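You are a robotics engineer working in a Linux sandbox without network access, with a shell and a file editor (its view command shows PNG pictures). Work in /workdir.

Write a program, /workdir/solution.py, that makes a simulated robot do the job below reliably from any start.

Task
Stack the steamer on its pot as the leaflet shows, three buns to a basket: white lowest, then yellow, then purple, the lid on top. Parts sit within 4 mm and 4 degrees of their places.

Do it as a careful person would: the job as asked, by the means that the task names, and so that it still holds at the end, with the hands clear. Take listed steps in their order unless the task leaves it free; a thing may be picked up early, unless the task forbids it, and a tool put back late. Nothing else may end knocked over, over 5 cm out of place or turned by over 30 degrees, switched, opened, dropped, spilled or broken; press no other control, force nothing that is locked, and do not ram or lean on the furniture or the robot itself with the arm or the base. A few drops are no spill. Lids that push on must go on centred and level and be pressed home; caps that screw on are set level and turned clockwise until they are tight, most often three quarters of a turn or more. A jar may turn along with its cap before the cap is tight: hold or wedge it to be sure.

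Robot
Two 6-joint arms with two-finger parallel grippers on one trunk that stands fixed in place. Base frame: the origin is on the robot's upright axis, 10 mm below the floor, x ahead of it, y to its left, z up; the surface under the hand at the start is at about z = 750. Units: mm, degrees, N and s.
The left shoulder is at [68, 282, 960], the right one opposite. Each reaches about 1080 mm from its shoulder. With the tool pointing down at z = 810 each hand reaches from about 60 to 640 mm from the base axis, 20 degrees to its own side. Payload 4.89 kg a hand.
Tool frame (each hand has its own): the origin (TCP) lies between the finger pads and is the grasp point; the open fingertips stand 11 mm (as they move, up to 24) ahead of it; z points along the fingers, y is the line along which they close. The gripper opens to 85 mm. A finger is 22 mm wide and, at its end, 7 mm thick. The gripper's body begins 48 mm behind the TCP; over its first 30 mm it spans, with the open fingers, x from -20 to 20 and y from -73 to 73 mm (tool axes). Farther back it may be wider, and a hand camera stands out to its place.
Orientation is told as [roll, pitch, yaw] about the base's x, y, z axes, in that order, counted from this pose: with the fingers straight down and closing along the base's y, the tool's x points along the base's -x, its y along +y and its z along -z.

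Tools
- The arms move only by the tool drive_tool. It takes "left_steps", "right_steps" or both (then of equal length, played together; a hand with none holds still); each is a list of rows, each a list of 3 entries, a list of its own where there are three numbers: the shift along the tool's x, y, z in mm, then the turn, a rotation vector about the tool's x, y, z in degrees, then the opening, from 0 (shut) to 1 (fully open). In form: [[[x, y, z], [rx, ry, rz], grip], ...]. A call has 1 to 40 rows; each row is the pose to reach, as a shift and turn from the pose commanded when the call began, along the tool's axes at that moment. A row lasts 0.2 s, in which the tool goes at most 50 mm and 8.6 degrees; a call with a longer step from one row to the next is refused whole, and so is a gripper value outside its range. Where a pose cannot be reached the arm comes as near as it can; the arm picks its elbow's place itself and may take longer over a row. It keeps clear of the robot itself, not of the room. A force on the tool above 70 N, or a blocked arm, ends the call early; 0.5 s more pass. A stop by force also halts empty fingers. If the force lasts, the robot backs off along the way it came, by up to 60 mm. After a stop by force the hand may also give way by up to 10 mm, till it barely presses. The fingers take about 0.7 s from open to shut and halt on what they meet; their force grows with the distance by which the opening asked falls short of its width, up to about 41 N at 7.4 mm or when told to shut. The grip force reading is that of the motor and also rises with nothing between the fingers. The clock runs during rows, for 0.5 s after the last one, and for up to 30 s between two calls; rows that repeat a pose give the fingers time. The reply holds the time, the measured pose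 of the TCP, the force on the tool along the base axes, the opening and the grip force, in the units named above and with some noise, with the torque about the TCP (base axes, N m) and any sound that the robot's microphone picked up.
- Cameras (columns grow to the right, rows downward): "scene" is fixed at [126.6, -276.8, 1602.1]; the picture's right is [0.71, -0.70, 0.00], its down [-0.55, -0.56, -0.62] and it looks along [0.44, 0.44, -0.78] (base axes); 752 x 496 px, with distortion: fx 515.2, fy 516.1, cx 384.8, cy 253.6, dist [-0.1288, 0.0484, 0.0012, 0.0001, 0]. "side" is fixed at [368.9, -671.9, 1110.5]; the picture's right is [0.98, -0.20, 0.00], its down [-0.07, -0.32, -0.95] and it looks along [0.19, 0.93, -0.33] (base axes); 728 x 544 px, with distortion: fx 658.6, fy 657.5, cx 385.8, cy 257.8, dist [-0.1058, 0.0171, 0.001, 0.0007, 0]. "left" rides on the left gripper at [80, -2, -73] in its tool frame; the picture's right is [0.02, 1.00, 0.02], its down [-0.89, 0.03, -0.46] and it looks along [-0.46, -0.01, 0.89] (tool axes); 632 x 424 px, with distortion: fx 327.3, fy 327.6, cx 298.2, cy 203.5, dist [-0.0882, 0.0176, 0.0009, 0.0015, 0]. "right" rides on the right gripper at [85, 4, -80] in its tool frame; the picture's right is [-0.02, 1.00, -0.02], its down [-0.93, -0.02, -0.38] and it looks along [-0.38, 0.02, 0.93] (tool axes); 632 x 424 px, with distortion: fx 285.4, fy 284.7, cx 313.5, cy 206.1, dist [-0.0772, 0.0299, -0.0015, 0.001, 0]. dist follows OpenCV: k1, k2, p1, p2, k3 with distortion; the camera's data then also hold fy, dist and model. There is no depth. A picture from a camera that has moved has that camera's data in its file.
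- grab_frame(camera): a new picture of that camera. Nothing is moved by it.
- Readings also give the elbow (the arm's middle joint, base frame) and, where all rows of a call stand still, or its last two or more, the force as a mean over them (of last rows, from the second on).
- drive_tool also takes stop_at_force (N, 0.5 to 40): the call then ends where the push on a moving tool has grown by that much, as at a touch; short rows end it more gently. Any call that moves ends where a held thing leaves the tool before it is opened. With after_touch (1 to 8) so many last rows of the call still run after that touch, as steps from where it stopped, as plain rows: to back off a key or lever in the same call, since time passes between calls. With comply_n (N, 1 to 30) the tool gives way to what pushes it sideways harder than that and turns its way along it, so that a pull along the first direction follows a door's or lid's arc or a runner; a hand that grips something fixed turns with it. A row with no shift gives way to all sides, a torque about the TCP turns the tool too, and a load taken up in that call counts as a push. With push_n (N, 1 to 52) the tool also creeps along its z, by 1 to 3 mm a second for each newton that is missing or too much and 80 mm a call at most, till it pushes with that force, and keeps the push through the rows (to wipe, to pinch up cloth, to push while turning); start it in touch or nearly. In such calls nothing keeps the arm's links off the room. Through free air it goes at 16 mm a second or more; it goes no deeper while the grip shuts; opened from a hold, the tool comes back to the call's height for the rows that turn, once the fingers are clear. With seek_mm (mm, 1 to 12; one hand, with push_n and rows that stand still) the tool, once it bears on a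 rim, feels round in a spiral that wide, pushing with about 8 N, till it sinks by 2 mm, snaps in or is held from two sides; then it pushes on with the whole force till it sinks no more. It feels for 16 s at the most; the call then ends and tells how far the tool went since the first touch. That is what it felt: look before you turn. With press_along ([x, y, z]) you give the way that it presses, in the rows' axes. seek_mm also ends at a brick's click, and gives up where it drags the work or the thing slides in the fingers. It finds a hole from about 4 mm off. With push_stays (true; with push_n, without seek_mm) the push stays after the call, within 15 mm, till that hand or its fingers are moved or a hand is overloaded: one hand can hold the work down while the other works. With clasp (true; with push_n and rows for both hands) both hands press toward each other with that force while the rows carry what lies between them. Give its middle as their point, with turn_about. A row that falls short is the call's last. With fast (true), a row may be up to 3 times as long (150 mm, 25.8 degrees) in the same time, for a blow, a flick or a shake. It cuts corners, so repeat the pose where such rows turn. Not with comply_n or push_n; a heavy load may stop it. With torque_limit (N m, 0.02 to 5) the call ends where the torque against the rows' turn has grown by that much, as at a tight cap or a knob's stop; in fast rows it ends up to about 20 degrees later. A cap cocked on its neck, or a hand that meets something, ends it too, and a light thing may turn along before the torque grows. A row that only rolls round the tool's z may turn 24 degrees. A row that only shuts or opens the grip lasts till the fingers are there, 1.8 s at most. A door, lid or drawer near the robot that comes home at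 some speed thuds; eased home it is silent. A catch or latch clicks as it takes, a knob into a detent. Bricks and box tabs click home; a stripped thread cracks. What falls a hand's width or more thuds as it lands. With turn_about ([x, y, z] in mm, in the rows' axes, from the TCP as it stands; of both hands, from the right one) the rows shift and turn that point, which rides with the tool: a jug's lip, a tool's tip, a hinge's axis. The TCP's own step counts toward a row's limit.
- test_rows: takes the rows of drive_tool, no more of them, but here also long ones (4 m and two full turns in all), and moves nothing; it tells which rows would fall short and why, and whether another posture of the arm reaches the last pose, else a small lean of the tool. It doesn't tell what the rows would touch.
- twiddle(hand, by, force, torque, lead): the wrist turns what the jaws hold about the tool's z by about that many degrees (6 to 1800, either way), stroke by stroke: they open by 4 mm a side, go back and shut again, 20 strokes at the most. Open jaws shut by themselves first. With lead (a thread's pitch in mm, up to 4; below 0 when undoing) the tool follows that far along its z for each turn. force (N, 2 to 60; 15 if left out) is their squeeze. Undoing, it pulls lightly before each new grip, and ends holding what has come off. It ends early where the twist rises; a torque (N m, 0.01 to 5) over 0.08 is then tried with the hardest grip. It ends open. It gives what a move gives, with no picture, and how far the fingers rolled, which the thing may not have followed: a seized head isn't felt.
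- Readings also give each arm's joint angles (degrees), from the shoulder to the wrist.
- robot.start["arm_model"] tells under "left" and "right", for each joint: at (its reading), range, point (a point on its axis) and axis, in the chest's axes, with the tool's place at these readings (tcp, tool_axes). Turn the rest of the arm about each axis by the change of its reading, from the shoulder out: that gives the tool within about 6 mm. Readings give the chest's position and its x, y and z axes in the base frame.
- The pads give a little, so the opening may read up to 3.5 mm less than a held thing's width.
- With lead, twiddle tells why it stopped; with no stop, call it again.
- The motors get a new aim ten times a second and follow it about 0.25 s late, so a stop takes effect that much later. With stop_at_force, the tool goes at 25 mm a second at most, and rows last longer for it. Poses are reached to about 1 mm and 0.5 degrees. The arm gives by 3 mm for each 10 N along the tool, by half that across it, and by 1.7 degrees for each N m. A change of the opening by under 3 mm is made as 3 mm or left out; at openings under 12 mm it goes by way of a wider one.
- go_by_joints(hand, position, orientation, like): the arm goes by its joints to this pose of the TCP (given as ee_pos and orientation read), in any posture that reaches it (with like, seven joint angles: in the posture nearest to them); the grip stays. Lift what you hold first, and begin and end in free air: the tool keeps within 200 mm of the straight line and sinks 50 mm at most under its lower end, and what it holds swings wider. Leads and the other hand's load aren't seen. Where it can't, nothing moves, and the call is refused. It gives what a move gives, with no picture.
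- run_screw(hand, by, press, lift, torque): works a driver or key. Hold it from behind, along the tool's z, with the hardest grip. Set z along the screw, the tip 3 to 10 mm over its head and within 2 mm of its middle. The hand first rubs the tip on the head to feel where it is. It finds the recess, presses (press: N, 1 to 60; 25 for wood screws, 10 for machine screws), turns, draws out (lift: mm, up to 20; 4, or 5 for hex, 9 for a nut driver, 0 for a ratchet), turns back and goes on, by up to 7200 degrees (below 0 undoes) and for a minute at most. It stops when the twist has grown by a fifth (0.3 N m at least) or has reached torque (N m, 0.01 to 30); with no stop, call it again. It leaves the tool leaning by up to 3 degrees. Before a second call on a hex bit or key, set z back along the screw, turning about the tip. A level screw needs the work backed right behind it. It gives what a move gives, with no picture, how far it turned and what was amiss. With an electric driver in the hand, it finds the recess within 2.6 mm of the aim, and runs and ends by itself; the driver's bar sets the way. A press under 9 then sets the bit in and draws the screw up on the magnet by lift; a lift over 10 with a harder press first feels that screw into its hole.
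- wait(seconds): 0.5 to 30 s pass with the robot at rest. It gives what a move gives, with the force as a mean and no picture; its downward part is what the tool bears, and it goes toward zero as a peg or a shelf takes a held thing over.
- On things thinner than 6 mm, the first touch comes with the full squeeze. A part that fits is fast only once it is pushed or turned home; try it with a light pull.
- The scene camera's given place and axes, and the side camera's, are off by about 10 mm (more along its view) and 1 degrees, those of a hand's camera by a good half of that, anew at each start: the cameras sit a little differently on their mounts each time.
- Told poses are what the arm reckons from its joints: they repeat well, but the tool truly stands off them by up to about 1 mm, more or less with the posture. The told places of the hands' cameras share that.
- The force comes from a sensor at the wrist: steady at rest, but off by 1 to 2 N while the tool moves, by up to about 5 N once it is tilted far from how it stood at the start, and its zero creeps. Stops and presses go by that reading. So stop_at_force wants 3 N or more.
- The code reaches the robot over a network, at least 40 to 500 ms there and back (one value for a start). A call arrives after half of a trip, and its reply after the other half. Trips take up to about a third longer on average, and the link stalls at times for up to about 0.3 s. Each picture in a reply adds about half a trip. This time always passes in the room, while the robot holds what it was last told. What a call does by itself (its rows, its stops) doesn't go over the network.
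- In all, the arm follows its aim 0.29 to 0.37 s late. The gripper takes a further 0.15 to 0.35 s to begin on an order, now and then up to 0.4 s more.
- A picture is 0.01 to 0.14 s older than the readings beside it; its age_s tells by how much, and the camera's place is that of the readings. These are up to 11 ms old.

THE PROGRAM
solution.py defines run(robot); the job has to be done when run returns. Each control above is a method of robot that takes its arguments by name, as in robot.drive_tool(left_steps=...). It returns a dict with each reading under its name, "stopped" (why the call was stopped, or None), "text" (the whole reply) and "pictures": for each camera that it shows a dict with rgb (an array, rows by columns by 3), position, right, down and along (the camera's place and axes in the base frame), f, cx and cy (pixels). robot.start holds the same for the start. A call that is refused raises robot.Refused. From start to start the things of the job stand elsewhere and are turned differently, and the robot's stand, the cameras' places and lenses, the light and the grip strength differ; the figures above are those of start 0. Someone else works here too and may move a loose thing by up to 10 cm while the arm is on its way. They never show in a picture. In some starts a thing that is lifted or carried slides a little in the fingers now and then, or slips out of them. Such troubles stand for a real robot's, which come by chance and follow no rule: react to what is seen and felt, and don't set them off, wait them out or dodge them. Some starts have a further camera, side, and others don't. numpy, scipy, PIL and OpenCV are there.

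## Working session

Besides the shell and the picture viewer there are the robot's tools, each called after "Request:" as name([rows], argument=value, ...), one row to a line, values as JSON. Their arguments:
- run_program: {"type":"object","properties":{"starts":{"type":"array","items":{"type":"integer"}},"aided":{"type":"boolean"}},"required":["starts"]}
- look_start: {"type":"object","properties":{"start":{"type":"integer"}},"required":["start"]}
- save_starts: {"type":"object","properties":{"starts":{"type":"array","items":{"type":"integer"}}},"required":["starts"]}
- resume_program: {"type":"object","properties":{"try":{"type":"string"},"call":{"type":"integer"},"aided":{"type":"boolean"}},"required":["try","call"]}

Start 0 reads:
time_s: 0.0
left_ee_pos: [597.8, 318.3, 1108.0]
left_orientation: [0.1, 0.0, -0.1]
left_force: [0.0, 0.0, 0.0]
left_torque: [0.0, 0.0, 0.0]
left_opening: 85.1
left_finger_force: 0.0
left_joint angles: [-3.4, 5.4, 0.0, 89.4, 94.8, 90.1, -3.5]
left_elbow: [101.2, 414.8, 1383.0]
right_ee_pos: [578.0, -140.4, 1031.5]
right_orientation: [0.0, 0.0, 0.0]
right_force: [0.0, 0.0, 0.0]
right_torque: [0.0, 0.0, 0.0]
right_opening: 85.1
right_finger_force: 0.0
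right_joint angles: [15.2, 12.8, 0.0, 92.1, 104.9, 90.0, 15.2]
right_elbow: [149.0, -387.9, 1374.1]
chest position: [-0.0, 0.1, 960.1]
chest axes: [[1.0, 0.0, 0.0], [0.0, 1.0, 0.0], [0.0, 0.0, 1.0]]
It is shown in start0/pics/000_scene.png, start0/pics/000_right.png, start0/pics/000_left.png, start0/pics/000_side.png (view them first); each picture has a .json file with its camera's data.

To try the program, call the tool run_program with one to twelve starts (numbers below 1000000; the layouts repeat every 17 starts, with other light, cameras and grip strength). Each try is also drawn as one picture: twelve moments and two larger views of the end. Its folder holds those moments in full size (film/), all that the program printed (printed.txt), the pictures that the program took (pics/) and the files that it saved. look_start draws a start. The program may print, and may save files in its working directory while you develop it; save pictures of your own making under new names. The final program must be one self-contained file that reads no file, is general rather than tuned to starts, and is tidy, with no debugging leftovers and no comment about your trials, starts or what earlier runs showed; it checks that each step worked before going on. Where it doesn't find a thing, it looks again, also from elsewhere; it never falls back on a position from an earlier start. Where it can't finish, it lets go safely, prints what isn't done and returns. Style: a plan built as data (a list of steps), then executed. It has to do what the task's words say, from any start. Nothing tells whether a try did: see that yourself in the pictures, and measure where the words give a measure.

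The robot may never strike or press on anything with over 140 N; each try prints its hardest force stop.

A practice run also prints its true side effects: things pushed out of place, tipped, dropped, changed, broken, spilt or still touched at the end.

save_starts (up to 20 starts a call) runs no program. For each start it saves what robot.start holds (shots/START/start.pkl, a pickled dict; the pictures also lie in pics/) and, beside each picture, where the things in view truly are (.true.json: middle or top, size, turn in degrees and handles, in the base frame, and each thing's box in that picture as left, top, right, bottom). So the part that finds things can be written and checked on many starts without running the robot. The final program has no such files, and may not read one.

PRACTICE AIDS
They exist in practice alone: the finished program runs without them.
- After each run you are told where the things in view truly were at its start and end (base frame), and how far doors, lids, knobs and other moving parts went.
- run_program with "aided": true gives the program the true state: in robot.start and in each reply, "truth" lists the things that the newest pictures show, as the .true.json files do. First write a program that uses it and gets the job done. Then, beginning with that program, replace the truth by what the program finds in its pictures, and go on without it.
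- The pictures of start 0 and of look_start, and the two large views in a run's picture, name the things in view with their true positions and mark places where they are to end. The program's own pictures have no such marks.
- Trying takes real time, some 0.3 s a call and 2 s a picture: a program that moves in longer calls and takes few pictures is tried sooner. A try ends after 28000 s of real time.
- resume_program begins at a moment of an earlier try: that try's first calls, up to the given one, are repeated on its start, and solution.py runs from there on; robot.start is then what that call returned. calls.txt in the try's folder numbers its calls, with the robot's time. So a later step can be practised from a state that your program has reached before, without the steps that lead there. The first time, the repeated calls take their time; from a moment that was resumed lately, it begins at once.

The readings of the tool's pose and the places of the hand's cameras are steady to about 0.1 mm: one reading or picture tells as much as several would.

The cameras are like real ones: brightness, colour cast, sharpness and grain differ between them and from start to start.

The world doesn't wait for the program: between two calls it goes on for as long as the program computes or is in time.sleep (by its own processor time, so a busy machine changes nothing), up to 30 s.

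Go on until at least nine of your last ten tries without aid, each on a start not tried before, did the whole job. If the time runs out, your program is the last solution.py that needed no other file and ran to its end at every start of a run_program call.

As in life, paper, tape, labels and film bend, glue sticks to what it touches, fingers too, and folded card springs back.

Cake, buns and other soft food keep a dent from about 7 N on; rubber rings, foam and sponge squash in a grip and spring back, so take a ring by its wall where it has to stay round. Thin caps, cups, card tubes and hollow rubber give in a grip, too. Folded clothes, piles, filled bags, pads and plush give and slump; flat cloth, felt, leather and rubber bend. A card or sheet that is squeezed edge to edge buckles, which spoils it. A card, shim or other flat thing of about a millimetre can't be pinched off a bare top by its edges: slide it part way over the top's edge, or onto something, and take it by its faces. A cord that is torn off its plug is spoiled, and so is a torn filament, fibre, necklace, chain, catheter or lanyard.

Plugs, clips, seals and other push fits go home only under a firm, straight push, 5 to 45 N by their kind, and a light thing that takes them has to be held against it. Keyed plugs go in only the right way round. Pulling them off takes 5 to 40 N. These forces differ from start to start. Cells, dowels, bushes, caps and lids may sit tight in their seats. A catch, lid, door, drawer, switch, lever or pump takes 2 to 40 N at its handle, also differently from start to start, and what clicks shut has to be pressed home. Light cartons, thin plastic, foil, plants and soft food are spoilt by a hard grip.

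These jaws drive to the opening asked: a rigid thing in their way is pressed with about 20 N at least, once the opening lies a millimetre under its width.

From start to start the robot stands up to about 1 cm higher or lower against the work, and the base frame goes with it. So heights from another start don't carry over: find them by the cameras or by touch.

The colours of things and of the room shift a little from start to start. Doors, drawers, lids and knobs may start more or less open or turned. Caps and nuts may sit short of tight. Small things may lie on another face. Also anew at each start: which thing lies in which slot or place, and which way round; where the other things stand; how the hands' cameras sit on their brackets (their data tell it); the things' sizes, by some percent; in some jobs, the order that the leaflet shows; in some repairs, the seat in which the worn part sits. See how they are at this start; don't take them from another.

```bash
cd /workdir; ls -laR . | head -50; cat start0/pics/*.json; nproc; free -g; python3 -c "import cv2,scipy,numpy;print(cv2.__version__,scipy.__version__,numpy.__version__)"
```

```text
.:
total 16
drwxr-xr-x  4 agent agent 4096 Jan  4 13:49 .
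drwxr-xr-x 22 root  root  4096 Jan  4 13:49 ..
drwxr-xr-x  2 agent agent 4096 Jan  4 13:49 pics
drwxr-xr-x  3 agent agent 4096 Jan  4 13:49 start0

./pics:
total 8
drwxr-xr-x 2 agent agent 4096 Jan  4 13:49 .
drwxr-xr-x 4 agent agent 4096 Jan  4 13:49 ..

./start0:
total 12
drwxr-xr-x 3 agent agent 4096 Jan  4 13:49 .
drwxr-xr-x 4 agent agent 4096 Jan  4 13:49 ..
drwxr-xr-x 2 agent agent 4096 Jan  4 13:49 pics

./start0/pics:
total 1752
drwxr-xr-x 2 agent agent   4096 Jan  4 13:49 .
drwxr-xr-x 3 agent agent   4096 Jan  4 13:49 ..
-rw-r--r-- 1 agent agent    274 Jan  1  1970 000_left.json
-rw-r--r-- 1 agent agent 378054 Jan  1  1970 000_left.png
-rw-r--r-- 1 agent agent    274 Jan  1  1970 000_right.json
-rw-r--r-- 1 agent agent 337837 Jan  1  1970 000_right.png
-rw-r--r-- 1 agent agent    275 Jan  1  1970 000_scene.json
-rw-r--r-- 1 agent agent 456828 Jan  1  1970 000_scene.png
-rw-r--r-- 1 agent agent    272 Jan  1  1970 000_side.json
-rw-r--r-- 1 agent agent 587778 Jan  1  1970 000_side.png
{"position": [518.6, 316.6, 1180.8], "right": [-0.0222, 0.9996, -0.0197], "down": [0.8869, 0.0288, 0.461], "along": [0.4614, -0.0072, -0.8872], "f": 327.3, "cx": 298.2, "cy": 203.5, "fy": 327.6, "dist": [-0.0882, 0.0176, 0.0009, 0.0015, 0], "model": "radial", "age_s": 0.05}{"position": [493.0, -136.3, 1111.0], "right": [0.0155, 0.9996, 0.0245], "down": [0.9257, -0.0236, 0.3774], "along": [0.3778, 0.0168, -0.9257], "f": 285.4, "cx": 313.5, "cy": 206.1, "fy": 284.7, "dist": [-0.0772, 0.0299, -0.0015, 0.001, 0], "model": "radial", "age_s": 0.05}{"position": [126.6, -276.8, 1602.1], "right": [0.7118, -0.7024, 0.0], "down": [-0.5492, -0.5565, -0.6235], "along": [0.4379, 0.4438, -0.7818], "f": 515.2, "cx": 384.8, "cy": 253.6, "fy": 516.1, "dist": [-0.1288, 0.0484, 0.0012, 0.0001, 0], "model":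 "radial", "age_s": 0.048}{"position": [368.9, -671.9, 1110.5], "right": [0.9793, -0.2024, 0.0], "down": [-0.066, -0.3191, -0.9454], "along": [0.1914, 0.9258, -0.3258], "f": 658.6, "cx": 385.8, "cy": 257.8, "fy": 657.5, "dist": [-0.1058, 0.0171, 0.001, 0.0007, 0], "model": "radial", "age_s": 0.04}2
               total        used        free      shared  buff/cache   available
Mem:               3           0           3           0           0           3
Swap:              0           0           0
4.12.0 1.16.1 2.3.5
```

View /workdir/start0/pics/000_scene.png

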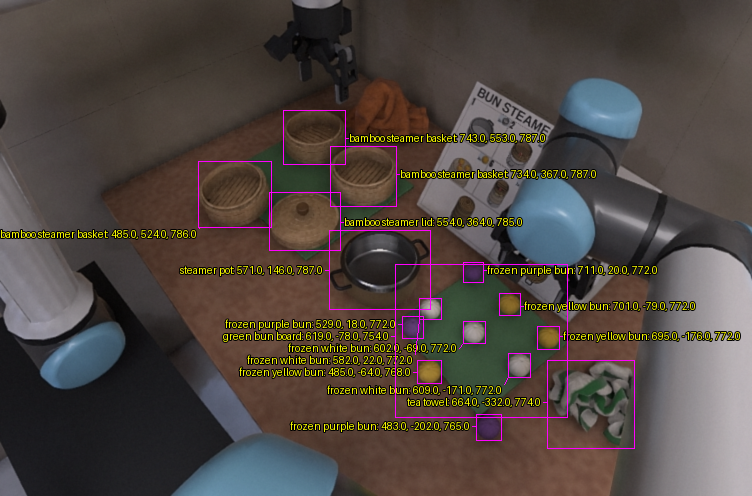

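View /workdir/start0/pics/000_right.png

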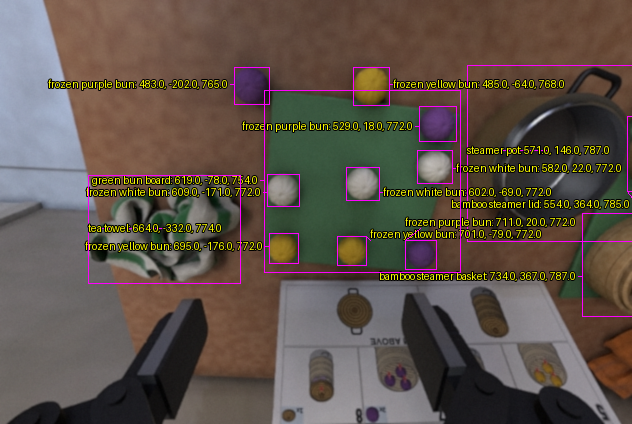

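View /workdir/start0/pics/000_left.png

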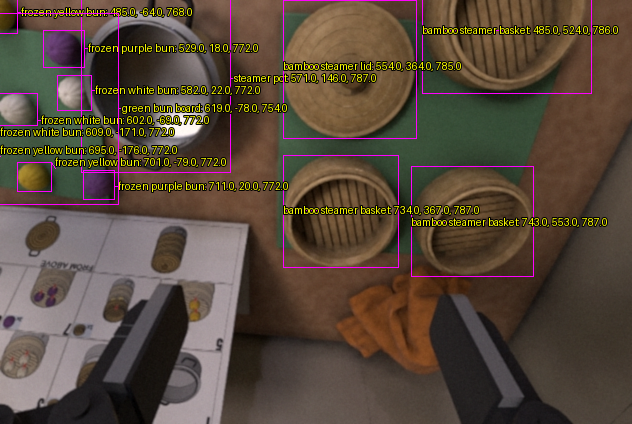

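View /workdir/start0/pics/000_side.png

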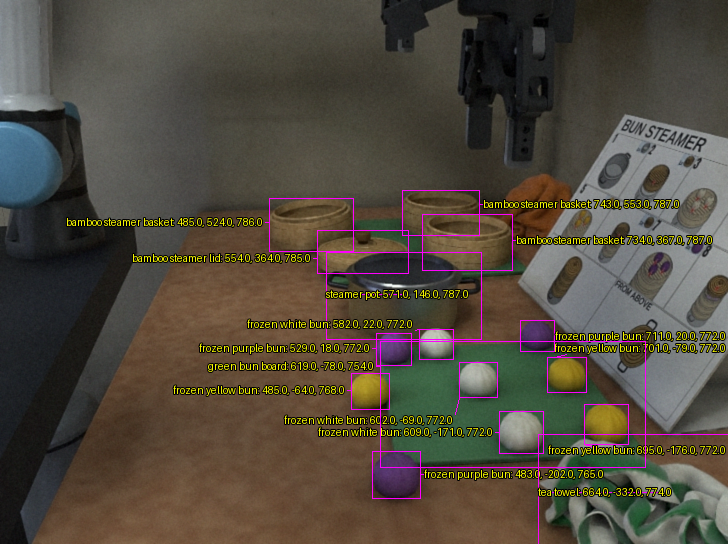

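Request:
save_starts(starts=[0,1,2,3,4,5,6,7,8,9,10,11,12,13,14,15,16])

```text
shots/0: start.pkl, pics/000_scene.true.json, pics/000_right.true.json, pics/000_left.true.json, pics/000_side.true.json
shots/1: start.pkl, pics/000_scene.true.json, pics/000_right.true.json, pics/000_left.true.json, pics/000_side.true.json
shots/2: start.pkl, pics/000_scene.true.json, pics/000_right.true.json, pics/000_left.true.json, pics/000_side.true.json
shots/3: start.pkl, pics/000_scene.true.json, pics/000_right.true.json, pics/000_left.true.json, pics/000_side.true.json
shots/4: start.pkl, pics/000_scene.true.json, pics/000_right.true.json, pics/000_left.true.json, pics/000_side.true.json
shots/5: start.pkl, pics/000_scene.true.json, pics/000_right.true.json, pics/000_left.true.json, pics/000_side.true.json
shots/6: start.pkl, pics/000_scene.true.json, pics/000_right.true.json, pics/000_left.true.json, pics/000_side.true.json
shots/7: start.pkl, pics/000_scene.true.json, pics/000_right.true.json, pics/000_left.true.json, pics/000_side.true.json
shots/8: start.pkl, pics/000_scene.true.json, pics/000_right.true.json, pics/000_left.true.json, pics/000_side.true.json
shots/9: start.pkl, pics/000_scene.true.json, pics/000_right.true.json, pics/000_left.true.json, pics/000_side.true.json
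shots/10: start.pkl, pics/000_scene.true.json, pics/000_right.true.json, pics/000_left.true.json, pics/000_side.true.json
shots/11: start.pkl, pics/000_scene.true.json, pics/000_right.true.json, pics/000_left.true.json, pics/000_side.true.json
shots/12: start.pkl, pics/000_scene.true.json, pics/000_right.true.json, pics/000_left.true.json, pics/000_side.true.json
shots/13: start.pkl, pics/000_scene.true.json, pics/000_right.true.json, pics/000_left.true.json, pics/000_side.true.json
shots/14: start.pkl, pics/000_scene.true.json, pics/000_right.true.json, pics/000_left.true.json, pics/000_side.true.json
shots/15: start.pkl, pics/000_scene.true.json, pics/000_right.true.json, pics/000_left.true.json, pics/000_side.true.json
shots/16: start.pkl, pics/000_scene.true.json, pics/000_right.true.json, pics/000_left.true.json, pics/000_side.true.json
```

```bash
cd /workdir; ls shots/0/pics; cat shots/0/pics/000_scene.true.json; python3 -c "
import pickle
d=pickle.load(open('shots/0/start.pkl','rb'))
for k,v in d.items():
    if k=='pictures':
        for c,p in v.items(): print(c,{a:(b.shape if a=='rgb' else b) for a,b in p.items()})
    else: print(k,repr(v))
"
```

```text
000_left.json
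000_left.png
000_left.true.json
000_right.json
000_right.png
000_right.true.json
000_scene.json
000_scene.png
000_scene.true.json
000_side.json
000_side.png
000_side.true.json
{"time_s": 0.0, "things": [{"name": "steamer pot", "centre": [571.0, 146.0, 787.0], "size": [155.0, 211.0, 74.0], "yaw": -108.0, "tilt": 0, "foot_top_z": [750.0, 824.0], "box": [329, 230, 430, 309]}, {"name": "bamboo steamer basket", "centre": [743.0, 553.0, 787.0], "size": [151.0, 151.0, 57.0], "yaw": 101.0, "tilt": 0, "foot_top_z": [758.0, 815.0], "box": [283, 110, 345, 164]}, {"name": "frozen white bun", "centre": [602.0, -69.0, 772.0], "size": [40.0, 40.0, 30.0], "yaw": -79.0, "tilt": 0, "foot_top_z": [757.0, 788.0], "box": [463, 321, 485, 343]}, {"name": "frozen white bun", "centre": [609.0, -171.0, 772.0], "size": [40.0, 40.0, 30.0], "yaw": -3.0, "tilt": 0, "foot_top_z": [757.0, 788.0], "box": [508, 353, 530, 377]}, {"name": "frozen white bun", "centre": [582.0, 22.0, 772.0], "size": [40.0, 40.0, 30.0], "yaw": 179.0, "tilt": 0, "foot_top_z": [757.0, 788.0], "box": [419, 298, 441, 319]}, {"name": "bamboo steamer basket", "centre": [485.0, 524.0, 786.0], "size": [151.0, 151.0, 57.0], "yaw": -159.0, "tilt": 6, "foot_top_z": [748.0, 824.0], "box": [198, 161, 271, 227]}, {"name": "frozen yellow bun", "centre": [485.0, -64.0, 768.0], "size": [40.0, 40.0, 30.0], "yaw": -52.0, "tilt": 14, "foot_top_z": [747.0, 790.0], "box": [417, 360, 441, 383]}, {"name": "frozen yellow bun", "centre": [701.0, -79.0, 772.0], "size": [40.0, 40.0, 30.0], "yaw": 97.0, "tilt": 0, "foot_top_z": [757.0, 788.0], "box": [499, 293, 520, 315]}, {"name": "frozen yellow bun", "centre": [695.0, -176.0, 772.0], "size": [40.0, 40.0, 30.0], "yaw": -27.0, "tilt": 0, "foot_top_z": [757.0, 788.0], "box": [537, 326, 559, 349]}, {"name":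 "bamboo steamer basket", "centre": [734.0, 367.0, 787.0], "size": [151.0, 151.0, 57.0], "yaw": 15.0, "tilt": 0, "foot_top_z": [758.0, 815.0], "box": [330, 146, 396, 206]}, {"name": "frozen purple bun", "centre": [483.0, -202.0, 765.0], "size": [40.0, 40.0, 30.0], "yaw": -72.0, "tilt": 0, "foot_top_z": [750.0, 780.0], "box": [476, 414, 501, 440]}, {"name": "frozen purple bun", "centre": [529.0, 18.0, 772.0], "size": [40.0, 40.0, 30.0], "yaw": 35.0, "tilt": 0, "foot_top_z": [757.0, 788.0], "box": [402, 316, 423, 338]}, {"name": "frozen purple bun", "centre": [711.0, 20.0, 772.0], "size": [40.0, 40.0, 30.0], "yaw": -91.0, "tilt": 0, "foot_top_z": [757.0, 788.0], "box": [463, 262, 483, 282]}, {"name": "bamboo steamer lid", "centre": [554.0, 364.0, 785.0], "size": [151.0, 151.0, 53.0], "yaw": -143.0, "tilt": 0, "foot_top_z": [758.0, 811.0], "box": [269, 192, 340, 250]}, {"name": "green bun board", "centre": [619.0, -78.0, 754.0], "size": [233.0, 233.0, 7.0], "yaw": -97.0, "tilt": 0, "foot_top_z": [750.0, 757.0], "box": [395, 264, 567, 417]}, {"name": "tea towel", "centre": [664.0, -332.0, 774.0], "corners": [[593.0, -247.0, 770.0], [662.0, -437.0, 773.0], [743.0, -332.0, 768.0], [643.0, -231.0, 778.0]], "top_z": 819.0, "own_corners": [[639.0, -256.0, 751.0], [594.0, -329.0, 761.0], [715.0, -391.0, 773.0], [662.0, -386.0, 819.0]], "lies_open": 0.15, "box": [547, 360, 634, 448]}]}stopped None
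text 'time_s: 0.0\nleft_ee_pos: [597.8, 318.3, 1108.0]\nleft_orientation: [0.1, 0.0, -0.1]\nleft_force: [0.0, 0.0, 0.0]\nleft_torque: [0.0, 0.0, 0.0]\nleft_opening: 85.1\nleft_finger_force: 0.0\nleft_joint angles: [-3.4, 5.4, 0.0, 89.4, 94.8, 90.1, -3.5]\nleft_elbow: [101.2, 414.8, 1383.0]\nright_ee_pos: [578.0, -140.4, 1031.5]\nright_orientation: [0.0, 0.0, 0.0]\nright_force: [0.0, 0.0, 0.0]\nright_torque: [0.0, 0.0, 0.0]\nright_opening: 85.1\nright_finger_force: 0.0\nright_joint angles: [15.2, 12.8, 0.0, 92.1, 104.9, 90.0, 15.2]\nright_elbow: [149.0, -387.9, 1374.1]\nchest position: [-0.0, 0.1, 960.1]\nchest axes: [[1.0, 0.0, 0.0], [0.0, 1.0, 0.0], [0.0, 0.0, 1.0]]'
time_s 0.0
left_ee_pos [597.8, 318.3, 1108.0]
left_orientation [0.1, 0.0, -0.1]
left_force [0.0, 0.0, 0.0]
left_torque [0.0, 0.0, 0.0]
left_opening 85.1
left_finger_force 0.0
left_joint angles [-3.4, 5.4, 0.0, 89.4, 94.8, 90.1, -3.5]
left_elbow [101.2, 414.8, 1383.0]
right_ee_pos [578.0, -140.4, 1031.5]
right_orientation [0.0, 0.0, 0.0]
right_force [0.0, 0.0, 0.0]
right_torque [0.0, 0.0, 0.0]
right_opening 85.1
right_finger_force 0.0
right_joint angles [15.2, 12.8, 0.0, 92.1, 104.9, 90.0, 15.2]
right_elbow [149.0, -387.9, 1374.1]
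chest position [-0.0, 0.1, 960.1]
chest axes [[1.0, 0.0, 0.0], [0.0, 1.0, 0.0], [0.0, 0.0, 1.0]]
scene {'position': array([ 126.6, -276.8, 1602.1]), 'right': array([ 0.7118, -0.7024,  0.    ]), 'down': array([-0.5492, -0.5565, -0.6235]), 'along': array([ 0.4379,  0.4438, -0.7818]), 'f': 515.2, 'cx': 384.8, 'cy': 253.6, 'fy': 516.1, 'dist': array([-1.288e-01,  4.840e-02,  1.200e-03,  1.000e-04,  0.000e+00]), 'model': 'radial', 'age_s': 0.048, 'rgb': (496, 752, 3)}
right {'position': array([ 493. , -136.3, 1111. ]), 'right': array([0.0155, 0.9996, 0.0245]), 'down': array([ 0.9257, -0.0236,  0.3774]), 'along': array([ 0.3778,  0.0168, -0.9257]), 'f': 285.4, 'cx': 313.5, 'cy': 206.1, 'fy': 284.7, 'dist': array([-0.0772,  0.0299, -0.0015,  0.001 ,  0.    ]), 'model': 'radial', 'age_s': 0.05, 'rgb': (424, 632, 3)}
left {'position': array([ 518.6,  316.6, 1180.8]), 'right': array([-0.0222,  0.9996, -0.0197]), 'down': array([0.8869, 0.0288, 0.461 ]), 'along': array([ 0.4614, -0.0072, -0.8872]), 'f': 327.3, 'cx': 298.2, 'cy': 203.5, 'fy': 327.6, 'dist': array([-0.0882,  0.0176,  0.0009,  0.0015,  0.    ]), 'model': 'radial', 'age_s': 0.05, 'rgb': (424, 632, 3)}
side {'position': array([ 368.9, -671.9, 1110.5]), 'right': array([ 0.9793, -0.2024,  0.    ]), 'down': array([-0.066 , -0.3191, -0.9454]), 'along': array([ 0.1914,  0.9258, -0.3258]), 'f': 658.6, 'cx': 385.8, 'cy': 257.8, 'fy': 657.5, 'dist': array([-0.1058,  0.0171,  0.001 ,  0.0007,  0.    ]), 'model': 'radial', 'age_s': 0.04, 'rgb': (544, 728, 3)}
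arm_model {'left': {'at': [-3.45, 5.43, 0.0, 89.4, 94.79, 90.11, -3.5], 'range': [[-170.0, 170.0], [-95.0, 112.0], [0.0, 0.0], [2.0, 164.0], [-66.0, 273.0], [-170.0, 170.0], [-175.0, 175.0]], 'point': [[60.0, 420.0, 0.0], [68.3, 282.2, 0.0], [68.3, 282.2, 0.0], [100.5, 415.4, 423.1], [490.5, 438.9, 390.1], [498.1, 312.1, 390.1], [597.8, 318.3, 290.1]], 'axis': [[0.0, 0.0, -1.0], [-0.0601, 0.9982, 0.0], [0.0, 0.0, 0.0], [-0.0601, 0.9982, 0.0], [0.0601, -0.9982, 0.0], [0.9982, 0.0601, -0.0007], [0.0008, -0.0019, 1.0]], 'slides': [False, False, False, False, False, False, False], 'tcp': [597.7, 318.6, 148.0], 'tool_axes': [[-1.0, 0.0009, 0.0008], [0.0009, 1.0, 0.0019], [-0.0008, 0.0019, -1.0]]}, 'right': {'at': [15.2, 12.84, 0.0, 92.06, 104.9, 89.97, 15.17], 'range': [[-170.0, 170.0], [-95.0, 112.0], [0.0, 0.0], [2.0, 164.0], [-66.0, 273.0], [-170.0, 170.0], [-175.0, 175.0]], 'point': [[60.0, -420.0, 0.0], [23.8, -286.8, 0.0], [23.8, -286.8, 0.0], [149.3, -388.5, 414.4], [514.9, -289.2, 313.6], [481.6, -166.6, 313.6], [578.0, -140.3, 213.6]], 'axis': [[0.0, 0.0, 1.0], [-0.2622, 0.965, 0.0], [0.0, 0.0, 0.0], [-0.2622, 0.965, 0.0], [0.2622, -0.965, 0.0], [-0.965, -0.2622, 0.0], [-0.0002, 0.0005, -1.0]], 'slides': [False, False, False, False, False, False, False], 'tcp': [578.0, -140.3, 71.6], 'tool_axes': [[-1.0, -0.0005, 0.0002], [-0.0005, 1.0, 0.0005], [-0.0002, 0.0005, -1.0]]}}
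```

```bash
cd /workdir; mkdir -p v; python3 -c "
import pickle,numpy as np,cv2
for cam in ['scene','side','left','right']:
  ims=[]
  for s in range(17):
    d=pickle.load(open(f'shots/{s}/start.pkl','rb'))
    if cam not in d['pictures']: print('no',cam,s); continue
    im=d['pictures'][cam]['rgb'][...,::-1].copy()
    print(cam,s,im.shape,d['pictures'][cam]['position'],d['pictures'][cam]['f'])
    im=cv2.resize(im,(640,424))
    cv2.putText(im,str(s),(10,30),0,1,(0,255,255),2)
    ims.append(im)
  while len(ims)<18: ims.append(ims[0]*0)
  for k in range(2):
    cv2.imwrite(f'v/{cam}{k}.png',np.vstack([np.hstack(ims[k*9+i*3:k*9+i*3+3]) for i in range(3)]))
"
```

```text
scene 0 (496, 752, 3) [ 126.6 -276.8 1602.1] 515.2
scene 1 (496, 752, 3) [-165.7 -379.9 2233. ] 635.8
scene 2 (496, 752, 3) [ 237.4 -181.8 1638.3] 569.5
scene 3 (496, 752, 3) [ 998.6 -608.  1680.1] 629.5
scene 4 (496, 752, 3) [ 299.  -149.7 1716.8] 515.7
scene 5 (496, 752, 3) [ 897.5 -811.6 1548.6] 629.5
scene 6 (496, 752, 3) [ 720.2 -834.1 1853.4] 599.0
scene 7 (496, 752, 3) [ 272.4 -439.1 1565.4] 544.7
scene 8 (496, 752, 3) [ 689.8 -627.6 1428.4] 556.6
scene 9 (496, 752, 3) [-108.  -353.  1803.8] 611.0
scene 10 (496, 752, 3) [ 724.5 -544.5 1504.6] 499.8
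scene 11 (496, 752, 3) [ 973.3 -380.6 1389.9] 525.3
scene 12 (496, 752, 3) [ 654.6 -412.1 1557.9] 505.4
scene 13 (496, 752, 3) [ 634.1 -624.8 1439.7] 537.9
scene 14 (496, 752, 3) [ 768.4 -452.9 1590.3] 491.8
scene 15 (496, 752, 3) [ 259.4  -56.4 1692.6] 511.7
scene 16 (496, 752, 3) [ 196.7 -258.3 1633.1] 497.5
side 0 (544, 728, 3) [ 368.9 -671.9 1110.5] 658.6
side 1 (544, 728, 3) [ -92.7 -752.2 1176.9] 659.6
side 2 (544, 728, 3) [-359.8 -982.2 1521.4] 659.6
side 3 (544, 728, 3) [  18.6 -661.9 1372.7] 700.2
side 4 (544, 728, 3) [ 448.4 -708.3 1179.2] 659.5
side 5 (544, 728, 3) [ 212.7 -516.7 1202. ] 598.1
side 6 (544, 728, 3) [ -13.2 -500.  1216.5] 692.0
side 7 (544, 728, 3) [ -181.5 -1158.5  1603. ] 707.2
side 8 (544, 728, 3) [  40.  -862.2 1390.6] 666.2
side 9 (544, 728, 3) [ 351.4 -714.1 1153.9] 659.6
side 10 (544, 728, 3) [  62.8 -580.2 1098.6] 657.4
side 11 (544, 728, 3) [ -36.6 -682.8 1368.2] 679.6
side 12 (544, 728, 3) [ 189.4 -539.6 1152.5] 617.0
side 13 (544, 728, 3) [  35.4 -956.7 1203.7] 672.9
side 14 (544, 728, 3) [ 241.8 -871.4 1414.5] 666.2
side 15 (544, 728, 3) [-740.6 -148.  1624.1] 672.9
side 16 (544, 728, 3) [ -80.8 -851.5 1292. ] 666.2
left 0 (424, 632, 3) [ 518.6  316.6 1180.8] 327.3
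left 1 (424, 632, 3) [ 449.   303.9 1128.5] 319.0
left 2 (424, 632, 3) [ 559.5  266.4 1114.3] 303.9
left 3 (424, 632, 3) [ 391.2  409.8 1136.4] 311.6
left 4 (424, 632, 3) [ 424.   242.8 1194.1] 307.1
left 5 (424, 632, 3) [ 435.4  407.  1102.8] 261.0
left 6 (424, 632, 3) [ 461.5  132.8 1113.4] 289.5
left 7 (424, 632, 3) [ 539.9  366.8 1164.7] 281.7
left 8 (424, 632, 3) [ 507.7  207.  1183. ] 298.9
left 9 (424, 632, 3) [ 577.4  263.5 1154. ] 339.5
left 10 (424, 632, 3) [ 494.   328.  1156.9] 272.6
left 11 (424, 632, 3) [ 424.6  418.9 1126.6] 292.2
left 12 (424, 632, 3) [ 552.3  439.6 1065.2] 284.4
left 13 (424, 632, 3) [ 615.5  254.2 1075.6] 322.3
left 14 (424, 632, 3) [ 539.   373.6 1154.6] 280.6
left 15 (424, 632, 3) [ 557.4  296.2 1181.2] 260.6
left 16 (424, 632, 3) [ 507.4  201.7 1165.7] 306.8
right 0 (424, 632, 3) [ 493.  -136.3 1111. ] 285.4
right 1 (424, 632, 3) [ 525.3 -137.2 1112.7] 333.6
right 2 (424, 632, 3) [ 516.2 -328.1 1149.4] 274.5
right 3 (424, 632, 3) [ 508.2  -95.3 1135.2] 289.2
right 4 (424, 632, 3) [ 421.5 -257.6 1172.7] 296.3
right 5 (424, 632, 3) [ 480.3  -51.7 1099.4] 306.8
right 6 (424, 632, 3) [ 477.1 -377.  1163.3] 269.8
right 7 (424, 632, 3) [ 573.1 -295.1 1132.6] 260.3
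right 8 (424, 632, 3) [ 479.1 -218.3 1143.9] 301.8
right 9 (424, 632, 3) [ 498.  -294.2 1173.9] 335.8
right 10 (424, 632, 3) [ 458.8 -162.  1146.1] 341.1
right 11 (424, 632, 3) [ 477.8 -100.  1159.7] 324.3
right 12 (424, 632, 3) [ 472.  -122.1 1163. ] 356.9
right 13 (424, 632, 3) [ 445.7 -186.1 1155.3] 270.4
right 14 (424, 632, 3) [ 467.5 -114.5 1167.3] 329.7
right 15 (424, 632, 3) [ 589.4 -308.7 1113.5] 270.3
right 16 (424, 632, 3) [ 604.4 -338.9 1138.2] 307.1
```

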